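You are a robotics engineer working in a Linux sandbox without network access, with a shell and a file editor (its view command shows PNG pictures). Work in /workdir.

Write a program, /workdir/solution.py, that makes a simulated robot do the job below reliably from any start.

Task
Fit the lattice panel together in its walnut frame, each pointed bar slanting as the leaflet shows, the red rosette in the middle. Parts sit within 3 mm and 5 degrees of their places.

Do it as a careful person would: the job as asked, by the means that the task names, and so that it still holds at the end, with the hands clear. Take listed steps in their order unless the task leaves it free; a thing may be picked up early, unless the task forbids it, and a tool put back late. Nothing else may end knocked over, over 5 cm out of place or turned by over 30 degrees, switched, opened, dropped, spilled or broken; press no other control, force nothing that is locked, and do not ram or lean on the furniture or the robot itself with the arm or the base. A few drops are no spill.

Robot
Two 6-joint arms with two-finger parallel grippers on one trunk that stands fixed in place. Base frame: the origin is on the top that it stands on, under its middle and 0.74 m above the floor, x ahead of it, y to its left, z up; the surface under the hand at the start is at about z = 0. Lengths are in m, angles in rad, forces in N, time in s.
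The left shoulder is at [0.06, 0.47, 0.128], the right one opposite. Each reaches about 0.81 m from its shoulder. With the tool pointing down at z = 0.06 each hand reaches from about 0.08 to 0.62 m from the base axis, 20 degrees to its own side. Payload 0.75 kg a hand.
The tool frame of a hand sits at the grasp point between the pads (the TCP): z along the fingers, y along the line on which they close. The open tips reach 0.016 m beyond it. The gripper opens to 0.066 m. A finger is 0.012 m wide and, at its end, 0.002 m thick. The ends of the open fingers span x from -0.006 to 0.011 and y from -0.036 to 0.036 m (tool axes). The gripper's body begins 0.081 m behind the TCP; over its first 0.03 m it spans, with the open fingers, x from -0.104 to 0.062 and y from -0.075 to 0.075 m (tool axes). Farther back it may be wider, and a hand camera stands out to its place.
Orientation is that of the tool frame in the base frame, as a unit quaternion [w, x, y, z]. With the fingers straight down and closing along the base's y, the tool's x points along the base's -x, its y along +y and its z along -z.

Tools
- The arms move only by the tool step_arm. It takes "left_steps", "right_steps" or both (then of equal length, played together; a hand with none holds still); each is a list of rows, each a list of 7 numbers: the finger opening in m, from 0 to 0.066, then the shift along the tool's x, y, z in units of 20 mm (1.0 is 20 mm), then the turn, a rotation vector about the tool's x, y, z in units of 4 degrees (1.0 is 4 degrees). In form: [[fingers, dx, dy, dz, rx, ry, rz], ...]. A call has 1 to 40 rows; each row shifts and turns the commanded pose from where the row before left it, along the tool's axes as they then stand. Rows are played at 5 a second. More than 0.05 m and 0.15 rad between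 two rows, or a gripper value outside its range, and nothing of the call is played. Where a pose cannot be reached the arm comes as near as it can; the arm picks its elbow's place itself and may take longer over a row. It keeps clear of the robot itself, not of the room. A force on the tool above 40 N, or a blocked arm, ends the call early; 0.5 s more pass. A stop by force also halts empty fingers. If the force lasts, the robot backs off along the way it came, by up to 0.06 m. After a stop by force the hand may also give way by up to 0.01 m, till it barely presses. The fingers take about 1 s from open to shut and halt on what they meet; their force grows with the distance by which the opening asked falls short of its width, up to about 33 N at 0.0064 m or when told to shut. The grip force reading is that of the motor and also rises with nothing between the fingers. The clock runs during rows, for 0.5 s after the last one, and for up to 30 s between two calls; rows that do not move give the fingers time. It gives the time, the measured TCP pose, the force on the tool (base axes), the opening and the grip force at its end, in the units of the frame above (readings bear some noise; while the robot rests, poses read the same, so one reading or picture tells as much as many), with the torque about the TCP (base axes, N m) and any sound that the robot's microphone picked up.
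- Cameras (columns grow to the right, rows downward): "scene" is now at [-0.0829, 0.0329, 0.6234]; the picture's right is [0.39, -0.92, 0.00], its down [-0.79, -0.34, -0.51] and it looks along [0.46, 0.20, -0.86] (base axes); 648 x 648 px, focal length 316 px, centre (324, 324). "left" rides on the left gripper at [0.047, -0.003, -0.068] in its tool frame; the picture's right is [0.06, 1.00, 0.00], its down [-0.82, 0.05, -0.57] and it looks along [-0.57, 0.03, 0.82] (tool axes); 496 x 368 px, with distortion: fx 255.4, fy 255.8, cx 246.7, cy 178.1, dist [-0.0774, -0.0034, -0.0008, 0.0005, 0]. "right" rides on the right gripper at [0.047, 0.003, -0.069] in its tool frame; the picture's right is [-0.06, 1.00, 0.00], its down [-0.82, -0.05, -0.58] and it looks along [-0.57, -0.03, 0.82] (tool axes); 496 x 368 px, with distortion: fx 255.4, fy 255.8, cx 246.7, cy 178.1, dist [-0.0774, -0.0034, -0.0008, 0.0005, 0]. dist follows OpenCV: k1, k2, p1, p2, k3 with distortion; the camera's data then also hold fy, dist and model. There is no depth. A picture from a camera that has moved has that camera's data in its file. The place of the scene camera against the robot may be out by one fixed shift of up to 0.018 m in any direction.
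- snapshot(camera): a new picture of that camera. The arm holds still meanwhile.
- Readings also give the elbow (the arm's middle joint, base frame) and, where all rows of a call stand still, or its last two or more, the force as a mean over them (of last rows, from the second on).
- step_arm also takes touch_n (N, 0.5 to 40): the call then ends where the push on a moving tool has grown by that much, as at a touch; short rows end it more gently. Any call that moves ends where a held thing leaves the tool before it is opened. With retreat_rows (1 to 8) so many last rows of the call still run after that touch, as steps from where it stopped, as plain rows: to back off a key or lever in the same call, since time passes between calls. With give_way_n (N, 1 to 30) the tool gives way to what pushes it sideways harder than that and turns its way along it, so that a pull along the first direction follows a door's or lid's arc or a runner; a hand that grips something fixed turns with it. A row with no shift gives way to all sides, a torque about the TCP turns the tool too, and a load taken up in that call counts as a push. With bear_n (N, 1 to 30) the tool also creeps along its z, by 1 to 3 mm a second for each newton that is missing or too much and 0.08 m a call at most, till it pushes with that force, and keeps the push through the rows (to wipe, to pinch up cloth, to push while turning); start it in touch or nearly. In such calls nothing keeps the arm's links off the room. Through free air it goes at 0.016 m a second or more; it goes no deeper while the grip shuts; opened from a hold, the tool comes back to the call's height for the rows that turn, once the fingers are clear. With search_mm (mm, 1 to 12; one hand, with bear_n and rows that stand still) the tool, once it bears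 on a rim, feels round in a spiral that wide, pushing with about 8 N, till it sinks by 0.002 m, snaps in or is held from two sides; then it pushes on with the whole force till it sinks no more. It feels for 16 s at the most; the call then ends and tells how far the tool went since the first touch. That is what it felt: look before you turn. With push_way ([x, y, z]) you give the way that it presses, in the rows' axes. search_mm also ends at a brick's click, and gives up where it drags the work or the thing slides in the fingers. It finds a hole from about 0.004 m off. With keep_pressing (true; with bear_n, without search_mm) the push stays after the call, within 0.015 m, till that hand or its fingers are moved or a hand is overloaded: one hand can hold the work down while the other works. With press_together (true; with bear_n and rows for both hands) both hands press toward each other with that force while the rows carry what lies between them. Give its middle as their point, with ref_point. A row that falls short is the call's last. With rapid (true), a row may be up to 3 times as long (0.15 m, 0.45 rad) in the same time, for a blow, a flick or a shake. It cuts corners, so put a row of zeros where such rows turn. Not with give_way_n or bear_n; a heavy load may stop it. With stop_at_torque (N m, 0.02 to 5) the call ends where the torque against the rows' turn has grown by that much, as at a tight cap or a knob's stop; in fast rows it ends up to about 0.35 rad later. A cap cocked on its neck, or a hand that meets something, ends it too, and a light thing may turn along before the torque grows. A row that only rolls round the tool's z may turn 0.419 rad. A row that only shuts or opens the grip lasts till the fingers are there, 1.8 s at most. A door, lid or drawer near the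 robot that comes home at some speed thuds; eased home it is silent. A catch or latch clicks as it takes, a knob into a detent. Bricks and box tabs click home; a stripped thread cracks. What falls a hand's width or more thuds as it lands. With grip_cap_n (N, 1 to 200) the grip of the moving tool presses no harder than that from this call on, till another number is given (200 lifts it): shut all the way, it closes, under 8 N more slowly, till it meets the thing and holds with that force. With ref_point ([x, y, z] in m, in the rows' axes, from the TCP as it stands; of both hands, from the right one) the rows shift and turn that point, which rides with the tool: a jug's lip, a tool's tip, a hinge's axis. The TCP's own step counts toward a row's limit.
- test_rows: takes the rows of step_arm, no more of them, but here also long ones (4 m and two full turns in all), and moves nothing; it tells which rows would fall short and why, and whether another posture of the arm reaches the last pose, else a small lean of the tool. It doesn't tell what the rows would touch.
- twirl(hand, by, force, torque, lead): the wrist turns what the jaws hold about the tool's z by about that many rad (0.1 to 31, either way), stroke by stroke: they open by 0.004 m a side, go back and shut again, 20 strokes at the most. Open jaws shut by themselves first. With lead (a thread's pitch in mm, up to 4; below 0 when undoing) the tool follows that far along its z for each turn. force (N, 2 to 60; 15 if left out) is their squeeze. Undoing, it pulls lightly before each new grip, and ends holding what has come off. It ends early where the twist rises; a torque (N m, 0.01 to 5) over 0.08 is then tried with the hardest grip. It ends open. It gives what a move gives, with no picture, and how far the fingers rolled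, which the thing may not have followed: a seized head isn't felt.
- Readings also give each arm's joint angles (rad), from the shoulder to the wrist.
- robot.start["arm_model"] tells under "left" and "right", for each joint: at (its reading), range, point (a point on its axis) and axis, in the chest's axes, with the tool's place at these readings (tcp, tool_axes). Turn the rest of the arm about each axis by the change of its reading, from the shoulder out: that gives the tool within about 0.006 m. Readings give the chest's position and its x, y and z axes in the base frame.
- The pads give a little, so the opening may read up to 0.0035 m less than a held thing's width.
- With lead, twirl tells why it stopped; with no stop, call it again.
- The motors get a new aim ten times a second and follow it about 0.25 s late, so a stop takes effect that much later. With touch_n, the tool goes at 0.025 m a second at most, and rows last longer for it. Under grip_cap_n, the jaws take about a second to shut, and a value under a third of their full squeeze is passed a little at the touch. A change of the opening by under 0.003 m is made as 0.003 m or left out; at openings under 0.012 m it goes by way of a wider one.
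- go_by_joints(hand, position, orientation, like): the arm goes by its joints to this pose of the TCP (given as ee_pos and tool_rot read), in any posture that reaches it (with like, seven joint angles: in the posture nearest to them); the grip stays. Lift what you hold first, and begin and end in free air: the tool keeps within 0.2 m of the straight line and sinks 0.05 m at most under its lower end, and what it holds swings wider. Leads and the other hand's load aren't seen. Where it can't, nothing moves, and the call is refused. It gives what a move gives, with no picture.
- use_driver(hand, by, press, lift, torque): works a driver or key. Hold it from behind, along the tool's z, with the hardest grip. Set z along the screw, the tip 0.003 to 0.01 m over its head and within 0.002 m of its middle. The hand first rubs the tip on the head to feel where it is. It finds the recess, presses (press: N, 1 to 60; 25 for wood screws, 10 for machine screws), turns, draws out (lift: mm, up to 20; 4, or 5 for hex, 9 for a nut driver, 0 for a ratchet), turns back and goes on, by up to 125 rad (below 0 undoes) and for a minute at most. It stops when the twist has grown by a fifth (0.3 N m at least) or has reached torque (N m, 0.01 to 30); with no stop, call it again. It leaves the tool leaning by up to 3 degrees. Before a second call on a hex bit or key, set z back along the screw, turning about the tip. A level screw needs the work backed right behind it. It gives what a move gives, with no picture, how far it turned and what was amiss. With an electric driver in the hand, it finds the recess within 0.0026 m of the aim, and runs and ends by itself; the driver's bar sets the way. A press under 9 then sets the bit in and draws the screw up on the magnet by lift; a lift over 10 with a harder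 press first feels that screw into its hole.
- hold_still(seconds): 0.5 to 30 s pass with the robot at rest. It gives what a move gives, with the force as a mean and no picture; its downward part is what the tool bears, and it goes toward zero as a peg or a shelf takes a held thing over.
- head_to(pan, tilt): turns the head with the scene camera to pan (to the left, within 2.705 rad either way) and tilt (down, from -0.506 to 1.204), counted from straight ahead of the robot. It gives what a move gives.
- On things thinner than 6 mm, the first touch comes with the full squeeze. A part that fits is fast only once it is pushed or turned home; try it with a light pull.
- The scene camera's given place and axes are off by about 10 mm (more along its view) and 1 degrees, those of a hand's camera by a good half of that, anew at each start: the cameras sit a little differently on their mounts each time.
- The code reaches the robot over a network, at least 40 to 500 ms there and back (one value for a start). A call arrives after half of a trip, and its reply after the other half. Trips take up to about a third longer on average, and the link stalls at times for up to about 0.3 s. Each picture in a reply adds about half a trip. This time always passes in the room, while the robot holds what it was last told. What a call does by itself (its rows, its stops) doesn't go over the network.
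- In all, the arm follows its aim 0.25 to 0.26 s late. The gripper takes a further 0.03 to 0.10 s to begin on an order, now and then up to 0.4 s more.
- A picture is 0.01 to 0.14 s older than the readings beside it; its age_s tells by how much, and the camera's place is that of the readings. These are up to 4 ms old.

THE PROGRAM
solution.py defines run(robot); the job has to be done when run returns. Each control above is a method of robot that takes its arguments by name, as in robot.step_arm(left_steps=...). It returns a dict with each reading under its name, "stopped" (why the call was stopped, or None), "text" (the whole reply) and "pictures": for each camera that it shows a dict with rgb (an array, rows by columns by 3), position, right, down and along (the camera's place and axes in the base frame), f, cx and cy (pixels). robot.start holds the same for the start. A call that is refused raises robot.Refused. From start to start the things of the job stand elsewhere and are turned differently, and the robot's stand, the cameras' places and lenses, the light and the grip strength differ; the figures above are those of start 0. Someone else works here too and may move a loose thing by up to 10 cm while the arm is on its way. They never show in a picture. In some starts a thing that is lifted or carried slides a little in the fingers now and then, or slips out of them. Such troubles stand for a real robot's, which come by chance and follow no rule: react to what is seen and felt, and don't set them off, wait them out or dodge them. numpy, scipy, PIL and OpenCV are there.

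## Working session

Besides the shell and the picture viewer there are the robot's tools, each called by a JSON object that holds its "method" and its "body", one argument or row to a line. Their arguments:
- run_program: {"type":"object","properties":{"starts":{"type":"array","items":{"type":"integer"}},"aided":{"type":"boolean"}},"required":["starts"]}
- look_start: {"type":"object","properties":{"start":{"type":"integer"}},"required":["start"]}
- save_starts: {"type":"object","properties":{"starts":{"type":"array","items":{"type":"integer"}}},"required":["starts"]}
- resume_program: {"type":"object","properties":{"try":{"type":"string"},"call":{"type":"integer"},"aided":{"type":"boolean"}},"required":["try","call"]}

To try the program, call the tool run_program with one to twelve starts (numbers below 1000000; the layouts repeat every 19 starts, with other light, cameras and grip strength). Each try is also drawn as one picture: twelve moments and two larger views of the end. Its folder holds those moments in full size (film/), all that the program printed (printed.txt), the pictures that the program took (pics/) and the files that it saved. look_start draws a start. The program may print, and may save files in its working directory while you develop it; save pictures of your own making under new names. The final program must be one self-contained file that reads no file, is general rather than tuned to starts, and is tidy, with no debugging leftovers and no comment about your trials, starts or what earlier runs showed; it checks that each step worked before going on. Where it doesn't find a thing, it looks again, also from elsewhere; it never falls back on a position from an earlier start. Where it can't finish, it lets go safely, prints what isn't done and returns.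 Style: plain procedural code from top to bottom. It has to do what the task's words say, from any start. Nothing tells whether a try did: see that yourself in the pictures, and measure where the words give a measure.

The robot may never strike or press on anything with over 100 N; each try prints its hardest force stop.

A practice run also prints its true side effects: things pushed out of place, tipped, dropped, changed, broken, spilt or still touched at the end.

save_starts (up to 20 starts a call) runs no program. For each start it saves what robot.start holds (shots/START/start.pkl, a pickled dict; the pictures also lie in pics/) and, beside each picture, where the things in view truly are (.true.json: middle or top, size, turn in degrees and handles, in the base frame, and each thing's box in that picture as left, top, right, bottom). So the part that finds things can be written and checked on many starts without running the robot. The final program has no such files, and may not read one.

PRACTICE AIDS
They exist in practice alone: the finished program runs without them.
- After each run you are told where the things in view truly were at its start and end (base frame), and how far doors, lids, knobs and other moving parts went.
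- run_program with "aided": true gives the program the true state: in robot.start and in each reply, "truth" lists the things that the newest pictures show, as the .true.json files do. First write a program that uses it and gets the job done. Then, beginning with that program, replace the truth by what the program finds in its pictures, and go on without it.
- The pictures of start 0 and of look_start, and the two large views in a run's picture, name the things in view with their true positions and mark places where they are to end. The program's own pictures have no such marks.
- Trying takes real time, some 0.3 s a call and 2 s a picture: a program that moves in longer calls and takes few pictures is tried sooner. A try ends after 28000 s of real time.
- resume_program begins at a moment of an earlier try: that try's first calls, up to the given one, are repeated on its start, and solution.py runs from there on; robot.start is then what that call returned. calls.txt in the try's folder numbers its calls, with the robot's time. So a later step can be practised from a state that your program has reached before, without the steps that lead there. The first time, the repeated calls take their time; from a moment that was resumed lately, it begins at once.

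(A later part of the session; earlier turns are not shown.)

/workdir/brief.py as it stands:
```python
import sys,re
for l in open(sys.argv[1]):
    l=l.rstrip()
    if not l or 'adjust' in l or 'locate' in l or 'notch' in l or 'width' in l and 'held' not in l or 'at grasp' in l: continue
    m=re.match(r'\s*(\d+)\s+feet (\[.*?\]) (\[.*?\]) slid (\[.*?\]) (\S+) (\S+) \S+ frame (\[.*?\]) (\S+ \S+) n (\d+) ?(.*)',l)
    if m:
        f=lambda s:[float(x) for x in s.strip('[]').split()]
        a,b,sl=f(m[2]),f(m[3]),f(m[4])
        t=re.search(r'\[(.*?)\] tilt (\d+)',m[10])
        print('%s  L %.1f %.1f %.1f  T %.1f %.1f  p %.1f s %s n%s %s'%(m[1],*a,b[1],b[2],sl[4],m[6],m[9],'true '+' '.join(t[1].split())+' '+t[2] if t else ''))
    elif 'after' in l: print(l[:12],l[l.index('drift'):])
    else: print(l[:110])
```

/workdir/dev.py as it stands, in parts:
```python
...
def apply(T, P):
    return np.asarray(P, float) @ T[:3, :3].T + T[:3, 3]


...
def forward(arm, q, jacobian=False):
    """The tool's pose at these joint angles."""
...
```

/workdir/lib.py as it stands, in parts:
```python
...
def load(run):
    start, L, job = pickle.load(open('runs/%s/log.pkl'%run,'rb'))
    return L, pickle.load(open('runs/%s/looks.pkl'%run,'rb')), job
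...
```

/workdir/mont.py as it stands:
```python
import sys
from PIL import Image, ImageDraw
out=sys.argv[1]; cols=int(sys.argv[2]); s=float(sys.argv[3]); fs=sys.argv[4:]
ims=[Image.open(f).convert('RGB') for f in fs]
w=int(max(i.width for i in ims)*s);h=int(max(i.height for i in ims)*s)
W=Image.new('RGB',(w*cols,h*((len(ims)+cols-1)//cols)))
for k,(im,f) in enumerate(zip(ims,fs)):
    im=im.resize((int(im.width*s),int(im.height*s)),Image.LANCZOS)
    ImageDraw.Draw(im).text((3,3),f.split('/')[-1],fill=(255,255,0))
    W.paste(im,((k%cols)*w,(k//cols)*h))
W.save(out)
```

```bash
cd /workdir; python3 brief.py runs/025_start427/notes.txt | grep -n "" | sed -n '95,290p' | cut -c1-120
```

```text
95:362  L -1.4 1.9 24.8  T 2.5 35.6  p -0.0 s 0.88 n63 true -0. 2. 30.7 177
96:363  L -1.5 1.4 23.4  T 2.1 34.4  p -0.0 s 0.88 n64 true -0. 2. 29.7 177
97: 363   lead
98:370  L -4.0 0.4 8.9  T 1.8 26.7  p -0.0 s 0.85 n65 true -1.1 1. 18.7 175
99: 370   home
100:372  L -1.1 0.2 8.8  T 2.3 21.6  p 0.0 s 0.86 n66 true 1.4 0.9 15.7 177
101:374  L -1.0 0.3 9.9  T 2.9 22.0  p -0.0 s 0.87 n67 true -0.1 1.9 16.7 177
102: 374   trail
103:382  L -1.0 0.5 4.3  T 0.8 14.0  p 1.4 s 0.94 n68 true -0.2 -0.1 8.7 177
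104: 382   down
105:384  L -0.6 0.7 2.7  T 0.8 13.8  p 3.5 s 0.96 n69 true 0.8 -0.1 8.7 177
106: 384   home
107:386  L -0.5 0.4 9.5  T 3.5 19.9  p 0.1 s 0.94 n70 true 0.4 1.9 14.7 177
108: 386   trail
109:394  L -0.5 0.4 3.8  T 5.0 16.1  p 2.0 s 0.94 n71 true 0.9 2.7 9.7 176
110: 394   home
111:396  L 0.0 0.7 9.7  T 3.8 21.3  p 0.1 s 0.95 n72 true 0.8 1.7 15.7 177
112: 396   trail
113:404  L -0.7 -0.2 2.2  T 1.1 9.0  p 0.4 s 0.95 n73 true -0.9 -0.1 5.7 178
114: 404   down
115:405  L -0.2 0.5 1.2  T 0.2 2.2  p 0.2 s 0.96 n74 true 0.2 0.7 1.7 179
116: 405   back [18.9 18.3]
117:407  L -0.7 0.5 1.6  T -1.0 1.6  p 0.1 s 0.96 n75 true 0.1 -0.2 1.7 180
118:409  L -0.6 0.2 -0.2  T 0.1 -0.1  p -0.1 s 0.97 n76 true -0.8 0.9 -0.3 180
119: 409   release [-0.2 -0.1]
120: 413   after drift [12.6 12.8]
121: 421 inspect 0.99/42/-1.8 0.99/48/-1.4 0.97/17/-6.1 0.96/26/-2.0 - . - - - - - - .
122: 426 inspect 0.99/36/-1.9 0.97/45/-1.7 0.98/32/-1.8 0.97/32/-3.3 - - - . - - - - -
123: 431 inspect 0.98/45/-1.6 0.98/40/-1.7 0.97/30/-1.8 0.98/34/-1.5 - . - - - - - - -
124: 431 move rosette [380.5 336.5  13. ] -> [0. 0.] left pitch 12 cost 1.3 direct 1.3
125: 447 held slid [ 0.4 -0.1 -0.4 -0.8  1.1 -0. ] 0.72 0.72 73 width 53.6
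126:454  L -1.0 -1.3 35.8  T -1.0 42.5  p 0.7 s 0.81 n84 true 398.8 103.5 -6.3 0
127: 454   hover
128:455  L -2.2 -2.9 23.8  T -3.0 30.4  p -0.0 s 0.83 n85 true 398.8 103.5 -6.3 0
129:456  L -2.6 -0.3 23.0  T -0.5 29.5  p -0.0 s 0.81 n86 true 398.8 103.5 -6.3 0
130: 456   lead
131:459  L -2.9 -0.3 8.3  T -0.1 15.7  p 1.6 s 0.85 n87 true -0.8 -0.6 12.7 12
132: 459   home
133:463  L -1.6 -1.8 11.6  T -1.8 23.6  p -0.1 s 0.82 n88 true 2.6 -1.7 17.7 19
134: 463   trail
135:475  L 0.1 -0.3 -0.4  T -0.4 3.4  p 2.4 s 0.85 n89 true 0.6 -0.8 1.7 5
136: 475   down
137:478  L 0.8 -1.0 1.0  T -0.8 1.0  p 0.1 s 0.79 n90 true -0.2 -1.4 1.7 1
138: 478   back [13.6 13.2]
139:480  L -0.2 0.2 0.2  T 0.1 -0.1  p 0.1 s 0.81 n91 true -0.8 -0.6 0.7 2
140:482  L -0.3 -0.0 -0.0  T 0.0 -0.1  p -0.0 s 0.82 n92 true -1.4 0.2 0.7 1
141: 482   release [-0.  -0.1]
142: 486   after drift [13.1  8.5]
143: 496 inspect 0.95/41/-1.6 0.94/47/-4.7 0.97/17/-5.4 0.87/23/-1.8 0.89/46/-1.2 . - - - - - - .
144: 501 inspect 0.91/36/-1.7 0.95/44/-1.6 0.94/26/-1.8 0.97/33/-3.7 0.91/36/-2.0 - - . - - - - -
145: 506 inspect 0.98/38/-1.6 0.92/35/-1.8 0.90/27/-1.7 0.97/31/-1.9 0.92/36/-2.0 . - - - - - - -
146: 506 move bar [ 254. -336.    9.] -> [ 0. 64.] right pitch 0 cost 0.0 direct 0.0
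147: 516 held slid [-0.6 -0.6  0.8  0.1  0.3 -0.4] 0.89 0.89 29 width 6.9
148:522  L -1.4 2.8 35.6  T 2.3 43.8  p 0.4 s 0.87 n100 true -24.6 219.1 -6.3 0
149: 522   hover
150:523  L -3.0 -0.9 21.1  T -0.6 30.2  p 0.3 s 0.94 n101 true -24.6 219.1 -6.3 0
151: 523   lead
152:526  L -5.3 0.2 8.6  T 0.4 18.1  p 0.2 s 0.94 n102 true -4.5 0.1 13.7 7
153: 526   home
154:528  L -2.5 1.7 10.6  T 2.1 23.3  p 0.1 s 0.94 n103 true -0.7 1.7 16.7 9
155:530  L -1.3 1.3 12.9  T 1.7 25.7  p -0.0 s 0.92 n104 true 0.7 1.6 19.7 9
156: 530   trail
157:538  L -2.9 -0.5 9.0  T -0.7 16.2  p 0.1 s 0.97 n105 true -2.4 -0.9 12.7 5
158: 538   ease
159:547  L -2.4 -1.5 13.0  T -1.4 15.4  p 0.8 s 0.97 n106 true -2.4 -0.9 14.7 2
160: 547   home
161:550  L -2.1 1.8 15.0  T 1.8 27.0  p 0.3 s 0.95 n107 true -0.7 1.7 21.7 9
162: 550   RETRY
163:552  L -3.8 1.4 43.5  T 0.9 56.6  p -0.1 s 0.97 n108 true -2.1 1.9 50.7 9
164: 552   hover
165:554  L -4.1 -0.5 25.8  T -0.9 35.7  p 0.1 s 0.92 n109 true -3.1 -0.1 30.7 7
166: 554   lead
167:556  L -4.7 -1.0 10.6  T -1.2 20.2  p 0.3 s 0.98 n110 true -3.8 -0.7 15.7 7
168: 556   home
169:558  L -2.5 1.6 11.4  T 1.5 21.7  p 0.0 s 0.92 n111 true -0.7 1.7 16.7 7
170:561  L 0.5 0.2 10.8  T 0.2 21.8  p 0.2 s 0.96 n112 true 1.3 0.8 16.7 7
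171: 561   trail
172:569  L -0.8 -0.3 7.2  T -0.2 14.9  p 0.7 s 0.95 n113 true -0.9 0.3 10.7 5
173: 569   ease
174:578  L -4.5 -3.2 12.1  T -3.2 15.8  p 1.3 s 0.95 n114 true -4.8 -2.7 13.7 3
175: 578   home
176:580  L -3.9 1.2 16.4  T 1.4 27.6  p 0.2 s 0.94 n115 true -4.8 -2.7 13.7 3
177: 580   RETRY
178:582  L -5.6 1.2 42.6  T 1.5 54.3  p -0.2 s 0.92 n116 true -4.8 -2.7 13.7 3
179: 582   hover
180:584  L -3.4 0.1 24.6  T 0.1 33.8  p 0.1 s 0.94 n117 true -4.8 -2.7 13.7 3
181: 584   lead
182:587  L -3.5 0.1 11.1  T -0.0 21.0  p 0.2 s 0.94 n118 true -4.8 -2.7 13.7 3
183: 587   home
184:589  L -0.3 0.9 11.1  T 0.9 22.5  p 0.7 s 0.92 n119 true 0.7 1.6 16.7 8
185: 589   trail
186:597  L -1.1 0.2 8.1  T -0.3 14.2  p -0.4 s 0.89 n120 true -0.7 0.3 10.7 4
187: 597   ease
188:606  L -0.7 0.2 8.4  T -0.2 8.7  p -0.3 s 0.93 n121 true -0.1 -0.5 8.7 0
189: 606   down
190:607  L -0.4 0.3 6.7  T -0.0 7.4  p -0.1 s 0.95 n122 true 0.7 0.2 6.7 1
191: 607   back [15.3 15.2]
192:610  L 0.8 -0.1 9.7  T 1.0 12.2  p 0.3 s 0.95 n123 true 0.5 0.2 11.7 2
193:612  L -0.6 0.1 0.7  T -0.1 0.9  p -0.2 s 0.96 n124 true -0.3 -0.5 0.7 0
194: 612   release [0.7 0.9]
195: 616   after drift [13.7 12.5]
196: 616 move bar [ 443. -390.    9.] -> [ 64. -64.] right pitch 0 cost 0.0 direct 0.0
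197: 630 held slid [ 0.7 -0.5  0.7  0.6  0.1 -0.4] 0.94 0.94 27 width 6.9
198:634  L -5.6 -1.2 39.3  T -1.3 48.4  p 0.2 s 0.92 n129 true -3.4 -1.8 43.7 7
199: 634   hover
200:636  L -4.0 4.6 23.4  T 4.9 32.3  p 0.2 s 0.95 n130 true -1.9 4.5 27.7 6
201:637  L -3.6 4.1 17.6  T 4.4 31.3  p 3.4 s 0.95 n131 true -1.3 3.7 25.7 7
202:639  L -4.0 2.7 23.8  T 3.0 33.1  p -0.1 s 0.96 n132 true -2.8 2.5 29.7 3
203:640  L -4.6 2.1 23.9  T 1.9 33.2  p -0.0 s 0.97 n133 true -2.8 2.5 29.7 4
204: 640   lead
205:643  L -4.8 1.5 9.4  T 1.2 19.2  p 0.1 s 0.97 n134 true -3. 1. 15.7 4
206: 643   home
207:645  L -0.4 0.1 8.3  T 0.2 19.8  p -0.2 s 0.97 n135 true 1.2 0.5 14.7 5
208: 645   trail
209:653  L -1.0 -0.4 4.0  T -0.3 10.7  p 0.4 s 0.95 n136 true -1.8 -0.5 7.7 1
210: 653   down
211:655  L -0.1 -1.0 3.8  T -0.3 4.9  p 0.1 s 0.97 n137 true -0.2 -0.5 5.7 3
212: 655   back [13.7 13.3]
213:658  L 0.7 -0.2 5.1  T -0.9 6.5  p -0.3 s 0.98 n138 true 1. -0.9 7.7 3
214:660  L 0.1 -0.9 0.4  T -0.3 1.0  p 0.5 s 0.87 n139 true 0.4 -0.1 1.7 4
215: 660   release [0.4 1. ]
216: 665   after drift [11.9 11.3]
217: 665 move bar [ 230. -438.    9.] -> [64.  0.] right pitch 0 cost 0.1 direct 0.1
218: 676 held slid [ 0.2 -0.6  0.2 -0.2 -0.  -0.2] 0.82 0.82 27 width 6.9
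219:683  L 2.7 -0.0 37.4  T -0.1 47.4  p 1.9 s 0.95 n144 true 3.7 -0.7 42.7 5
220: 683   hover
221:684  L 0.2 1.0 24.4  T 1.4 33.0  p -0.6 s 0.94 n145 true 1. 1.1 28.7 5
222:686  L -0.9 1.0 24.3  T 1.3 32.6  p -0.3 s 0.95 n146 true 0.3 0.5 28.7 5
223:687  L -3.9 1.1 25.4  T 1.3 34.5  p -0.1 s 0.94 n147 true -2.6 0.8 30.7 6
224: 687   lead
225:690  L -3.1 1.3 9.4  T 0.9 18.5  p -0.3 s 0.95 n148 true -2.6 0.8 13.7 6
226: 690   home
227:692  L -1.8 1.9 10.3  T 1.9 21.7  p -0.1 s 0.94 n149 true -0.4 1.2 15.7 8
228:694  L -1.8 2.0 10.2  T 1.8 21.6  p -0.1 s 0.93 n150 true -0.4 1.2 15.7 8
229: 694   trail
230:702  L -0.7 0.6 6.8  T 1.2 15.1  p 1.3 s 0.88 n151 true -0.4 1.2 10.7 7
231: 702   ease
232:711  L -0.7 1.8 13.2  T 2.2 15.6  p 1.6 s 0.89 n152 true -0.2 1.2 14.7 2
233: 711   home
234:714  L -1.0 6.4 20.1  T 6.3 30.8  p 0.6 s 0.92 n153 true 1.2 6.1 25.7 8
235: 714   RETRY
236:716  L -1.6 11.5 44.8  T 11.4 56.2  p 0.3 s 0.93 n154 true 0.4 10.4 51.7 8
237: 716   hover
238:718  L -2.2 4.7 28.8  T 4.5 38.5  p 0.2 s 0.94 n155 true -0.4 4.8 33.7 6
239:719  L -1.7 1.4 24.3  T 1.5 33.6  p -0.2 s 0.97 n156 true -0.2 1.2 29.7 6
240: 719   lead
241:722  L -3.8 3.3 10.8  T 3.2 19.8  p -0.2 s 0.92 n157 true -2. 3.6 15.7 6
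242: 722   home
243:724  L -1.2 2.3 13.4  T 2.0 23.1  p -0.0 s 0.88 n158 true 0. 2.6 18.7 7
244: 724   trail
245:732  L -0.3 1.5 11.1  T 1.5 16.2  p -1.1 s 0.94 n159 true -0.2 1.2 14.7 2
246: 732   ease
247:741  L 0.8 3.5 14.5  T 4.1 16.0  p 0.9 s 0.98 n160 true 0.8 3.2 15.7 2
248: 741   RETRY
249:743  L -1.3 8.6 48.6  T 9.1 50.9  p 0.4 s 0.97 n161 true -1.4 7.8 50.7 3
250: 743   hover
251:745  L -4.6 5.2 30.9  T 5.2 40.2  p -0.0 s 0.96 n162 true -3.4 3.8 35.7 6
252:746  L -4.9 3.4 27.4  T 3.2 37.3  p 0.1 s 0.95 n163 true -3.6 2.4 32.7 6
253:748  L -3.3 2.9 26.4  T 2.8 36.2  p 0.3 s 0.96 n164 true -2.2 2.2 31.7 6
254:749  L -3.2 2.3 25.8  T 2.3 35.5  p 0.1 s 0.98 n165 true -1.6 1.4 31.7 6
255: 749   lead
256:752  L -3.1 2.5 9.8  T 2.7 18.7  p -0.2 s 0.90 n166 true -2.2 2.2 14.7 5
257: 752   home
258:754  L -1.9 1.9 10.1  T 1.6 20.7  p -0.2 s 0.91 n167 true -0.2 1.2 15.7 7
259:756  L -1.2 1.1 10.3  T 0.7 21.6  p -0.1 s 0.92 n168 true 0.4 0.4 16.7 7
260: 756   trail
261:764  L -1.2 0.2 0.4  T 0.9 8.8  p 1.7 s 0.91 n169 true 0.4 0.4 5.7 6
262: 764   down
263:767  L 0.0 0.3 3.6  T 1.4 4.5  p 0.5 s 0.88 n170 true 0.1 1.3 4.7 1
264: 767   back [19.8 21.1]
265:770  L -0.4 -0.9 5.2  T -0.8 6.0  p 0.3 s 0.97 n171 true -1.2 -0.8 6.7 1
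266:772  L -0.1 0.4 0.5  T 0.9 0.5  p 0.0 s 0.94 n172 true -0.2 1.2 0.7 1
267: 772   release [0.5 0.5]
268: 776   after drift [18.1 18.9]
269: 776 move bar [ 353. -222.    9.] -> [  0. -64.] right pitch 0 cost 0.1 direct 0.1
270: 787 held slid [ 0.8 -0.5  0.2  0.3 -0.1 -0.3] 0.96 0.96 28 width 6.9
271:790  L -5.1 1.4 40.4  T 0.9 49.2  p 0.1 s 0.91 n177 true -3.8 1. 44.7 7
272: 790   hover
273:792  L -4.4 1.1 25.0  T 1.1 32.6  p -1.2 s 0.93 n178 true -2.4 0.8 29.7 7
274: 792   lead
275:795  L -5.2 1.0 7.6  T 0.9 17.9  p 0.3 s 0.79 n179 true -3.8 1. 13.7 9
276: 795   home
277:798  L -0.7 1.1 8.7  T 1.0 19.8  p -0.5 s 0.68 n180 true 0.4 0.4 14.7 10
278: 798   trail
279:806  L -1.6 0.3 -0.1  T 0.5 8.2  p 1.4 s 0.83 n181 true -1. 0.6 4.7 6
280: 806   down
281:808  L -1.6 0.5 3.9  T 0.1 4.7  p 0.6 s 0.92 n182 true -1.8 0. 5.7 1
282: 808   back [17.6 18.6]
283:811  L 0.0 0.1 3.8  T -0.9 5.9  p 0.3 s 0.90 n183 true 0.9 -0.3 5.7 1
284:813  L -0.6 1.0 0.9  T 0.6 0.7  p -0.1 s 0.88 n184 true -0.4 1.2 -0.3 1
285: 813   release [0.9 0.7]
286: 817   after drift [15.5 12.6]
287: 817 move bar [ 380. -411.    9.] -> [-64. -64.] right pitch 0 cost 0.1 direct 0.1
288: 828 held slid [-2.7 -0.4  1.9  0.3  0.1 -0.1] 0.90 0.90 31 width 6.9
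289:834  L 2.0 4.7 40.7  T 4.4 46.4  p -1.4 s 0.88 n189 true 2.9 4. 42.7 5
290: 834   hover
```

```bash
cd /workdir; sed -n 93,125p runs/025_start419/notes.txt | cut -c1-220; cat > t55.py <<'E'
import pickle,numpy as np,sys
run,t0,t1,hand=sys.argv[1],float(sys.argv[2]),float(sys.argv[3]),sys.argv[4]
exec(open('dev.py').read())
np.set_printoptions(precision=3,suppress=True,linewidth=250)
S,L,J=pickle.load(open(run+'/log.pkl','rb')); looks=pickle.load(open(run+'/looks.pkl','rb'))
for i,(n,kw,r) in enumerate(L):
    if t0<r.get('time',0)<t1:
        print(i,n,r.get('time'),r.get(hand+'_ee_pos'),r.get(hand+'_wrist_force'),r.get(hand+'_gripper_width'),r.get(hand+'_grasp_force'),len(kw.get(hand+'_steps',[])), [(t['name'][:8],t['centre'],t['yaw'],t['tilt']) for t in r.get('truth') or [] if 'frame' in t['name'] or (t['centre'][2]>0.02)])
F=pickle.load(open(run+'/follows.pkl','rb'))
for f in F:
    if t0<f['time']<t1 and f['hand']==hand:
        arm=[d for d in looks if d['arm']['hand']==hand and d['time']<f['time']][-1]['arm']
        print(f['time'],f['caller'])
        for q in f['path']:
            T=forward(arm,q); P=apply(T,arm['load']) if len(arm['load']) else T[None,:3,3]; far=P[np.linalg.norm(P-T[:3,3],axis=1).argmax()]
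            print('   ',T[:3,3], 'z axis',T[:3,2], 'load low %.3f'%P[:,2].min(),'far',far)
E
python3 t55.py runs/025_start419 276 320 left; cd runs/025_start419; ls d05* d06*
```

```text
 280 held slid [-0.5  0.5 -0.5 -0.  -0.1 -0.2] 0.97 0.97 18 width 6.9
 287 NO PANEL 0.04 6
 287 NOT SEEN slid [  3.6  -0.3 -21.8   0.  -10.6   0.2] 0.38 0.96 27
 303 survey [370.3 204.3] ['strip', 'bar', 'bar', 'bar', 'bar', 'bar', 'bar', 'bar', 'bar', 'rosette']
 317 FRAME MOVED [-46.9 -24.8   0.1   0.1   0.1  -8.6]
 317    feet [63.8 21.1 48.1] [71.2 -9.4  4.7] slid [  3.9  -0.8 -19.1   0.1 -15.6   0.7] 0.35 0.92 29 frame [-53.    2.    0.1  -8.6] 0.84 66** n 44 true [65.9  5.6 24.7] tilt 166
 317   RETRY
 323    feet [-2.2 -1.  39. ] [-2.2  0.6 39.5] slid [ 0.1  0.5 -5.3 -0.1 -3.3 -0.5] 0.72 0.88 28 frame [-0.3  0.2 -0.2 -0. ] 0.89 162 n 45 true [-1.8 -0.5 39.7] tilt 179
 323   hover
 325    feet [-1.4  0.9 22.4] [-1.1 -0.  33.8] slid [ 0.   0.1 -0.1 -0.  -0.1 -0.1] 0.95 0.95 30 frame [ 0.1  0.1  0.1 -0. ] 0.87 143 n 46 true [-0.1  1.  27.7] tilt 177
 325   lead
 332    feet [-3.7  0.6  6.7] [-3.   2.1 23.1] slid [ 0.1  0.3 -0.5 -0.  -0.4 -0.2] 0.92 0.92 24 frame [-0.1  0.3  0.1  0.1] 0.85 122 n 47 true [-1.1  1.3 14.7] tilt 175
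 332   home
 334    feet [-0.5  0.4  8.4] [-0.   0.4 21.3] slid [ 0.   0.1  0.1 -0.   0.1 -0.1] 0.92 0.92 25 frame [ 0.5 -0.1 -0.2 -0. ] 0.85 119 n 48 true [ 1.7  0.3 14.7] tilt 176
 334   trail
 342    feet [-1.   0.2  1. ] [-0.6  0.7 13. ] slid [ 0.2 -0.3  2.3  0.   1.4  0.3] 0.82 0.87 20 frame [0.9 0.4 0.2 0.2] 0.82 95 n 49 true [ 0.5 -0.3  6.7] tilt 177
 342   down
 345    feet [-0.2  0.4  2.2] [-0.2  0.3  1.9] slid [ 0.1  0.  -0.  -0.  -0.  -0. ] 0.85 0.85 21 frame [-0.   0.3 -0.1  0.1] 0.88 103 n 50 true [0.3 0.6 1.7] tilt 179
 347    feet [-0.7  0.5 -0.5] [-0.7  0.2 -0. ] slid [-0.1  0.1  0.4  0.   0.3 -0. ] 0.86 0.86 20 frame [ 0.   0.1  0.4 -0. ] 0.88 103 n 51 true [ 0.3  0.6 -0.3] tilt 179
 347   release [-0.5 -0. ]
 352   after ok 0.76/20/-4.5 drift [0.3 1.5]
 355 inspect 0.99/44/-1.9 0.98/41/-1.9 0.97/33/-1.6 0.97/31/-1.5 - - - . - - - - -
 360 inspect 0.99/41/-1.6 0.94/27/-1.7 0.98/32/-3.6 0.98/28/-2.0 - . - - - - - - -
 365 inspect 0.99/46/-1.8 0.98/44/-3.1 0.96/32/-1.5 0.95/18/-1.8 - - - - - - . - -
 365 move rosette [410.5 528.5  13. ] -> [0. 0.] left pitch 0 cost 0.0 direct 0.0
 370 locate rosette [ 1.9 -0.3  0.7  0.1 -0.6 -0. ] support 1.00 met 80
 372 locate rosette [ 0.1  0.2 -0.2  0.3 -0.7  0. ] support 1.00 met 92
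 375 at grasp [ 0.7  0.9 -0.6  0.   0.   0.2] [2.0, 0.4, 2.8]
 376 width 53.4
 378 held slid [-1.1  0.2 -0.5  0.1  0.8  0. ] 0.95 0.95 94 width 53.4
 385    feet [-0.2 -6.6 40.9] [ 0.2 -6.2 46.3] slid [ 0.9 -0.  -2.7 -0.1 -1.1 -0. ] 0.41 0.89 88 frame [-0.7  0.2  0.1  0. ] 0.90 169 n 59 true [ 1.4 -5.9 43.7] tilt 7
 385   hover
 387    feet [-2.   0.2 23. ] [-1.5  0.  29.2] slid [ 0.  -0.  -0.  -0.  -0.1  0. ] 0.86 0.86 87 frame [ 0.3  0.2 -0.2 -0. ] 0.89 179 n 60 true [-0.   0.  26.7] tilt 8
d050_watch.jpg
d051_watch.jpg
d052_after.jpg
d053_inspect.jpg
d054_inspect.jpg
d055_inspect.jpg
d056_locate.jpg
d057_locate.jpg
d058_held.jpg
d059_watch.jpg
d060_watch.jpg
d061_watch.jpg
d062_watch.jpg
d063_watch.jpg
d064_watch.jpg
d065_watch.jpg
d066_after.jpg
d067_inspect.jpg
d068_inspect.jpg
d069_inspect.jpgTraceback (most recent call last):
  File "/workdir/t55.py", line 5, in <module>
    S,L,J=pickle.load(open(run+'/log.pkl','rb')); looks=pickle.load(open(run+'/looks.pkl','rb'))
                           ~~~^~~~~~~~~~~
TypeError: unsupported operand type(s) for +: 'function' and 'str'
```

```bash
cd /workdir; python3 - <<'E'
s=open('t55.py').read()
a,b=s.split('\n')[1:3]
open('t55.py','w').write(s.replace(a+'\n'+b,b+'\n'+a))
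E
python3 t55.py runs/025_start419 276 320 left; cd runs/025_start419; python3 ../../mont.py ../../v/m419.jpg 3 0.45 d04[0-5]*.jpg
```

```text
140 step_arm 276.7 [0.2106, 0.4158, 0.0205] [1.3, 0.8, 2.3] 0.026 0.0 5 [('walnut l', [0.308, 0.179, 0.011], -87.0, 0)]
141 step_arm 278.1 [0.2103, 0.4159, 0.02] [1.4, 1.0, 3.7] 0.0069 27.8 1 [('walnut l', [0.308, 0.179, 0.011], -87.0, 0)]
142 step_arm 279.7 [0.2104, 0.4164, 0.0502] [-1.0, 0.9, -5.3] 0.0069 27.8 4 [('walnut l', [0.308, 0.179, 0.011], -87.0, 0), ('notched ', [0.271, 0.4, 0.04], -13.0, 180)]
144 step_arm 281.4 [0.2098, 0.4166, 0.0774] [-0.8, 1.7, -4.3] 0.0069 27.7 2 [('walnut l', [0.308, 0.179, 0.011], -87.0, 0), ('notched ', [0.27, 0.399, 0.067], -13.0, 180)]
145 step_arm 287.4 [0.378, 0.1533, 0.066] [1.6, -0.6, 3.8] 0.0069 28.0 26 [('walnut l', [0.254, 0.173, 0.011], -95.0, 0), ('notched ', [0.315, 0.151, 0.036], -177.0, 173), ('leaflet', [0.62, 0.269, 0.133], -91.0, 0)]
147 step_arm 289.9 [0.3764, 0.1531, 0.1083] [-0.4, 1.0, -5.0] 0.0067 28.2 3 [('walnut l', [0.254, 0.174, 0.011], -95.0, 0), ('notched ', [0.316, 0.151, 0.071], -178.0, 166), ('notched ', [0.224, 0.178, 0.035], -95.0, 10), ('notched ', [0.258, 0.207, 0.026], 174.0, 173)]
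148 step_arm 296.4 [0.3283, 0.4721, 0.2687] [6.1, -1.0, 3.2] 0.0069 28.4 28 [('walnut l', [0.368, 0.206, 0.011], -60.0, 0), ('notched ', [0.378, 0.469, 0.207], -2.0, 147)]
149 head_to 298.2 [0.328, 0.4722, 0.2685] [4.9, -0.2, 2.9] 0.0069 28.2 0 [('walnut l', [0.368, 0.206, 0.011], -60.0, 0), ('notched ', [0.378, 0.469, 0.207], -2.0, 147)]
151 head_to 300.4 [0.3278, 0.4722, 0.2683] [3.9, 0.5, 1.8] 0.0069 28.0 0 [('walnut l', [0.368, 0.206, 0.011], -60.0, 0), ('notched ', [0.378, 0.469, 0.207], -2.0, 146)]
153 head_to 302.6 [0.3275, 0.4721, 0.268] [4.2, 0.3, 2.4] 0.0069 27.7 0 [('walnut l', [0.368, 0.206, 0.011], -60.0, 0), ('notched ', [0.377, 0.469, 0.207], -2.0, 146)]
155 step_arm 316.6 [0.4481, 0.2124, 0.079] [-2.9, 3.8, 0.9] 0.0069 28.2 24 [('walnut l', [0.323, 0.181, 0.011], -69.0, 0), ('notched ', [0.394, 0.181, 0.04], -149.0, 166), ('leaflet', [0.62, 0.269, 0.133], -91.0, 0)]
276.7 ['glide', 'fetch', 'bring']
    [0.216 0.41  0.046] z axis [-0.203  0.041 -0.978] load low 0.046 far [0.216 0.41  0.046]
    [0.215 0.411 0.041] z axis [-0.203  0.045 -0.978] load low 0.041 far [0.215 0.411 0.041]
    [0.214 0.411 0.034] z axis [-0.203  0.045 -0.978] load low 0.034 far [0.214 0.411 0.034]
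    [0.213 0.412 0.028] z axis [-0.203  0.045 -0.978] load low 0.028 far [0.213 0.412 0.028]
    [0.211 0.412 0.021] z axis [-0.203  0.045 -0.978] load low 0.021 far [0.211 0.412 0.021]
279.7 ['glide', 'fetch', 'bring']
    [0.211 0.412 0.028] z axis [-0.203  0.046 -0.978] load low 0.028 far [0.211 0.412 0.028]
    [0.211 0.412 0.036] z axis [-0.203  0.046 -0.978] load low 0.036 far [0.211 0.412 0.036]
    [0.211 0.412 0.044] z axis [-0.202  0.045 -0.978] load low 0.044 far [0.211 0.412 0.044]
    [0.211 0.412 0.051] z axis [-0.202  0.045 -0.978] load low 0.051 far [0.211 0.412 0.051]
281.4 ['glide', 'swing', 'travel']
    [0.21  0.412 0.066] z axis [-0.202  0.047 -0.978] load low 0.045 far [0.365 0.373 0.048]
    [0.21  0.412 0.08 ] z axis [-0.202  0.047 -0.978] load low 0.059 far [0.365 0.373 0.062]
287.4 ['swing', 'travel', 'insert']
    [0.221 0.406 0.081] z axis [-0.186  0.052 -0.981] load low 0.060 far [0.37  0.347 0.066]
    [0.232 0.399 0.084] z axis [-0.171  0.058 -0.984] load low 0.062 far [0.372 0.322 0.071]
    [0.242 0.391 0.086] z axis [-0.155  0.062 -0.986] load low 0.064 far [0.373 0.297 0.075]
    [0.253 0.383 0.088] z axis [-0.14   0.066 -0.988] load low 0.066 far [0.371 0.274 0.08 ]
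    [0.263 0.374 0.09 ] z axis [-0.124  0.07  -0.99 ] load low 0.068 far [0.366 0.251 0.084]
    [0.273 0.365 0.091] z axis [-0.108  0.072 -0.991] load low 0.069 far [0.36  0.23  0.087]
    [0.282 0.355 0.092] z axis [-0.093  0.074 -0.993] load low 0.070 far [0.353 0.21  0.091]
    [0.292 0.345 0.093] z axis [-0.077  0.075 -0.994] load low 0.071 far [0.343 0.193 0.094]
    [0.301 0.334 0.094] z axis [-0.061  0.075 -0.995] load low 0.072 far [0.333 0.177 0.096]
    [0.309 0.323 0.095] z axis [-0.045  0.075 -0.996] load low 0.073 far [0.322 0.163 0.098]
    [0.317 0.312 0.095] z axis [-0.029  0.074 -0.997] load low 0.073 far [0.31  0.151 0.099]
    [0.325 0.3   0.095] z axis [-0.013  0.072 -0.997] load low 0.073 far [0.297 0.141 0.099]
    [0.332 0.287 0.095] z axis [ 0.002  0.07  -0.998] load low 0.073 far [0.285 0.134 0.099]
    [0.338 0.275 0.094] z axis [ 0.018  0.067 -0.998] load low 0.072 far [0.273 0.128 0.099]
    [0.344 0.262 0.094] z axis [ 0.033  0.063 -0.997] load low 0.072 far [0.261 0.124 0.098]
    [0.35  0.248 0.093] z axis [ 0.048  0.059 -0.997] load low 0.071 far [0.25  0.122 0.096]
    [0.355 0.235 0.092] z axis [ 0.063  0.053 -0.997] load low 0.070 far [0.241 0.122 0.094]
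    [0.36  0.221 0.09 ] z axis [ 0.078  0.048 -0.996] load low 0.068 far [0.232 0.123 0.091]
    [0.364 0.207 0.089] z axis [ 0.092  0.041 -0.995] load low 0.067 far [0.225 0.126 0.088]
    [0.367 0.193 0.087] z axis [ 0.107  0.034 -0.994] load low 0.065 far [0.219 0.129 0.084]
    [0.37  0.178 0.085] z axis [ 0.121  0.026 -0.992] load low 0.063 far [0.215 0.133 0.081]
    [0.372 0.163 0.082] z axis [ 0.134  0.018 -0.991] load low 0.061 far [0.213 0.138 0.076]
    [0.374 0.148 0.08 ] z axis [ 0.147  0.009 -0.989] load low 0.059 far [0.213 0.143 0.072]
    [0.374 0.148 0.074] z axis [ 0.147  0.009 -0.989] load low 0.052 far [0.213 0.143 0.066]
    [0.374 0.148 0.071] z axis [ 0.147  0.009 -0.989] load low 0.049 far [0.213 0.143 0.063]
    [0.374 0.148 0.07 ] z axis [ 0.147  0.009 -0.989] load low 0.048 far [0.213 0.143 0.061]
289.9 ['glide', 'swing', 'park']
    [0.378 0.153 0.081] z axis [ 0.149  0.023 -0.989] load low 0.059 far [0.217 0.147 0.072]
    [0.378 0.153 0.095] z axis [ 0.149  0.023 -0.989] load low 0.073 far [0.217 0.147 0.086]
    [0.378 0.153 0.11 ] z axis [ 0.149  0.023 -0.989] load low 0.088 far [0.217 0.147 0.101]
296.4 ['swing', 'park', 'scene_views']
    [0.382 0.166 0.117] z axis [ 0.137  0.029 -0.99 ] load low 0.095 far [0.223 0.141 0.109]
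    [0.387 0.181 0.125] z axis [ 0.131  0.033 -0.991] load low 0.103 far [0.232 0.136 0.118]
    [0.392 0.195 0.133] z axis [ 0.125  0.037 -0.992] load low 0.111 far [0.244 0.132 0.127]
    [0.396 0.21  0.14 ] z axis [ 0.118  0.04  -0.992] load low 0.119 far [0.257 0.128 0.136]
    [0.399 0.224 0.148] z axis [ 0.111  0.042 -0.993] load low 0.126 far [0.271 0.126 0.145]
    [0.402 0.239 0.156] z axis [ 0.105  0.044 -0.994] load low 0.134 far [0.287 0.126 0.154]
    [0.404 0.254 0.163] z axis [ 0.098  0.045 -0.994] load low 0.141 far [0.304 0.127 0.163]
    [0.405 0.268 0.17 ] z axis [ 0.091  0.046 -0.995] load low 0.148 far [0.321 0.13  0.171]
    [0.405 0.282 0.177] z axis [ 0.084  0.047 -0.995] load low 0.155 far [0.339 0.135 0.18 ]
    [0.405 0.297 0.184] z axis [ 0.078  0.047 -0.996] load low 0.162 far [0.357 0.142 0.189]
    [0.404 0.311 0.191] z axis [ 0.071  0.046 -0.996] load low 0.169 far [0.376 0.152 0.197]
    [0.402 0.324 0.198] z axis [ 0.064  0.045 -0.997] load low 0.176 far [0.394 0.163 0.205]
    [0.4   0.338 0.204] z axis [ 0.058  0.044 -0.997] load low 0.182 far [0.411 0.177 0.213]
    [0.397 0.351 0.211] z axis [ 0.052  0.042 -0.998] load low 0.188 far [0.428 0.193 0.221]
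    [0.394 0.364 0.217] z axis [ 0.046  0.04  -0.998] load low 0.195 far [0.444 0.211 0.228]
    [0.389 0.377 0.223] z axis [ 0.04   0.037 -0.998] load low 0.201 far [0.458 0.231 0.235]
    [0.385 0.389 0.229] z axis [ 0.034  0.035 -0.999] load low 0.206 far [0.471 0.253 0.242]
    [0.379 0.401 0.235] z axis [ 0.029  0.031 -0.999] load low 0.212 far [0.481 0.276 0.249]
    [0.374 0.412 0.24 ] z axis [ 0.024  0.028 -0.999] load low 0.218 far [0.49  0.301 0.255]
    [0.367 0.423 0.245] z axis [ 0.019  0.024 -1.   ] load low 0.223 far [0.496 0.327 0.261]
    [0.361 0.433 0.251] z axis [ 0.015  0.019 -1.   ] load low 0.228 far [0.5   0.354 0.266]
    [0.354 0.443 0.256] z axis [ 0.011  0.015 -1.   ] load low 0.233 far [0.502 0.381 0.272]
    [0.346 0.453 0.261] z axis [ 0.007  0.01  -1.   ] load low 0.238 far [0.501 0.409 0.276]
    [0.338 0.462 0.265] z axis [ 0.003  0.005 -1.   ] load low 0.243 far [0.497 0.437 0.281]
    [0.33 0.47 0.27] z axis [ 0. -0. -1.] load low 0.247 far [0.491 0.465 0.285]
    [0.33 0.47 0.27] z axis [ 0. -0. -1.] load low 0.247 far [0.491 0.465 0.285]
    [0.33 0.47 0.27] z axis [ 0. -0. -1.] load low 0.247 far [0.491 0.465 0.285]
    [0.33 0.47 0.27] z axis [ 0. -0. -1.] load low 0.247 far [0.491 0.465 0.285]
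316.6 ['swing', 'travel', 'insert']
    [0.34  0.461 0.265] z axis [ 0.006 -0.015 -1.   ] load low 0.242 far [0.498 0.436 0.281]
    [0.35  0.452 0.259] z axis [ 0.005 -0.016 -1.   ] load low 0.236 far [0.505 0.408 0.275]
    [0.361 0.443 0.253] z axis [ 0.003 -0.017 -1.   ] load low 0.230 far [0.508 0.38  0.269]
    [0.371 0.433 0.246] z axis [ 0.001 -0.018 -1.   ] load low 0.223 far [0.509 0.352 0.263]
    [0.38  0.423 0.239] z axis [-0.    -0.019 -1.   ] load low 0.216 far [0.507 0.325 0.256]
    [0.389 0.412 0.232] z axis [-0.002 -0.02  -1.   ] load low 0.209 far [0.503 0.299 0.249]
    [0.397 0.401 0.224] z axis [-0.004 -0.021 -1.   ] load low 0.201 far [0.496 0.275 0.241]
    [0.405 0.389 0.216] z axis [-0.006 -0.021 -1.   ] load low 0.193 far [0.488 0.251 0.233]
    [0.412 0.377 0.207] z axis [-0.008 -0.022 -1.   ] load low 0.185 far [0.477 0.23  0.225]
    [0.419 0.364 0.199] z axis [-0.01  -0.022 -1.   ] load low 0.176 far [0.465 0.21  0.217]
    [0.425 0.351 0.189] z axis [-0.012 -0.022 -1.   ] load low 0.167 far [0.451 0.193 0.208]
    [0.43  0.338 0.18 ] z axis [-0.014 -0.023 -1.   ] load low 0.157 far [0.437 0.177 0.199]
    [0.434 0.324 0.17 ] z axis [-0.016 -0.023 -1.   ] load low 0.147 far [0.421 0.164 0.189]
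    [0.438 0.31  0.16 ] z axis [-0.018 -0.023 -1.   ] load low 0.137 far [0.405 0.153 0.179]
    [0.441 0.296 0.149] z axis [-0.02  -0.022 -1.   ] load low 0.127 far [0.389 0.144 0.169]
    [0.443 0.281 0.139] z axis [-0.022 -0.022 -1.   ] load low 0.116 far [0.373 0.138 0.158]
    [0.445 0.267 0.127] z axis [-0.024 -0.022 -0.999] load low 0.105 far [0.357 0.133 0.148]
    [0.446 0.253 0.116] z axis [-0.026 -0.021 -0.999] load low 0.093 far [0.342 0.131 0.136]
    [0.446 0.238 0.104] z axis [-0.028 -0.02  -0.999] load low 0.082 far [0.328 0.13  0.125]
    [0.445 0.224 0.092] z axis [-0.03  -0.02  -0.999] load low 0.070 far [0.314 0.131 0.113]
    [0.444 0.209 0.09 ] z axis [-0.014 -0.03  -0.999] load low 0.067 far [0.303 0.133 0.109]
    [0.443 0.209 0.084] z axis [-0.025 -0.023 -0.999] load low 0.061 far [0.302 0.133 0.104]
    [0.443 0.209 0.081] z axis [-0.03  -0.02  -0.999] load low 0.058 far [0.302 0.133 0.102]
    [0.443 0.209 0.08 ] z axis [-0.032 -0.019 -0.999] load low 0.057 far [0.302 0.133 0.101]
```

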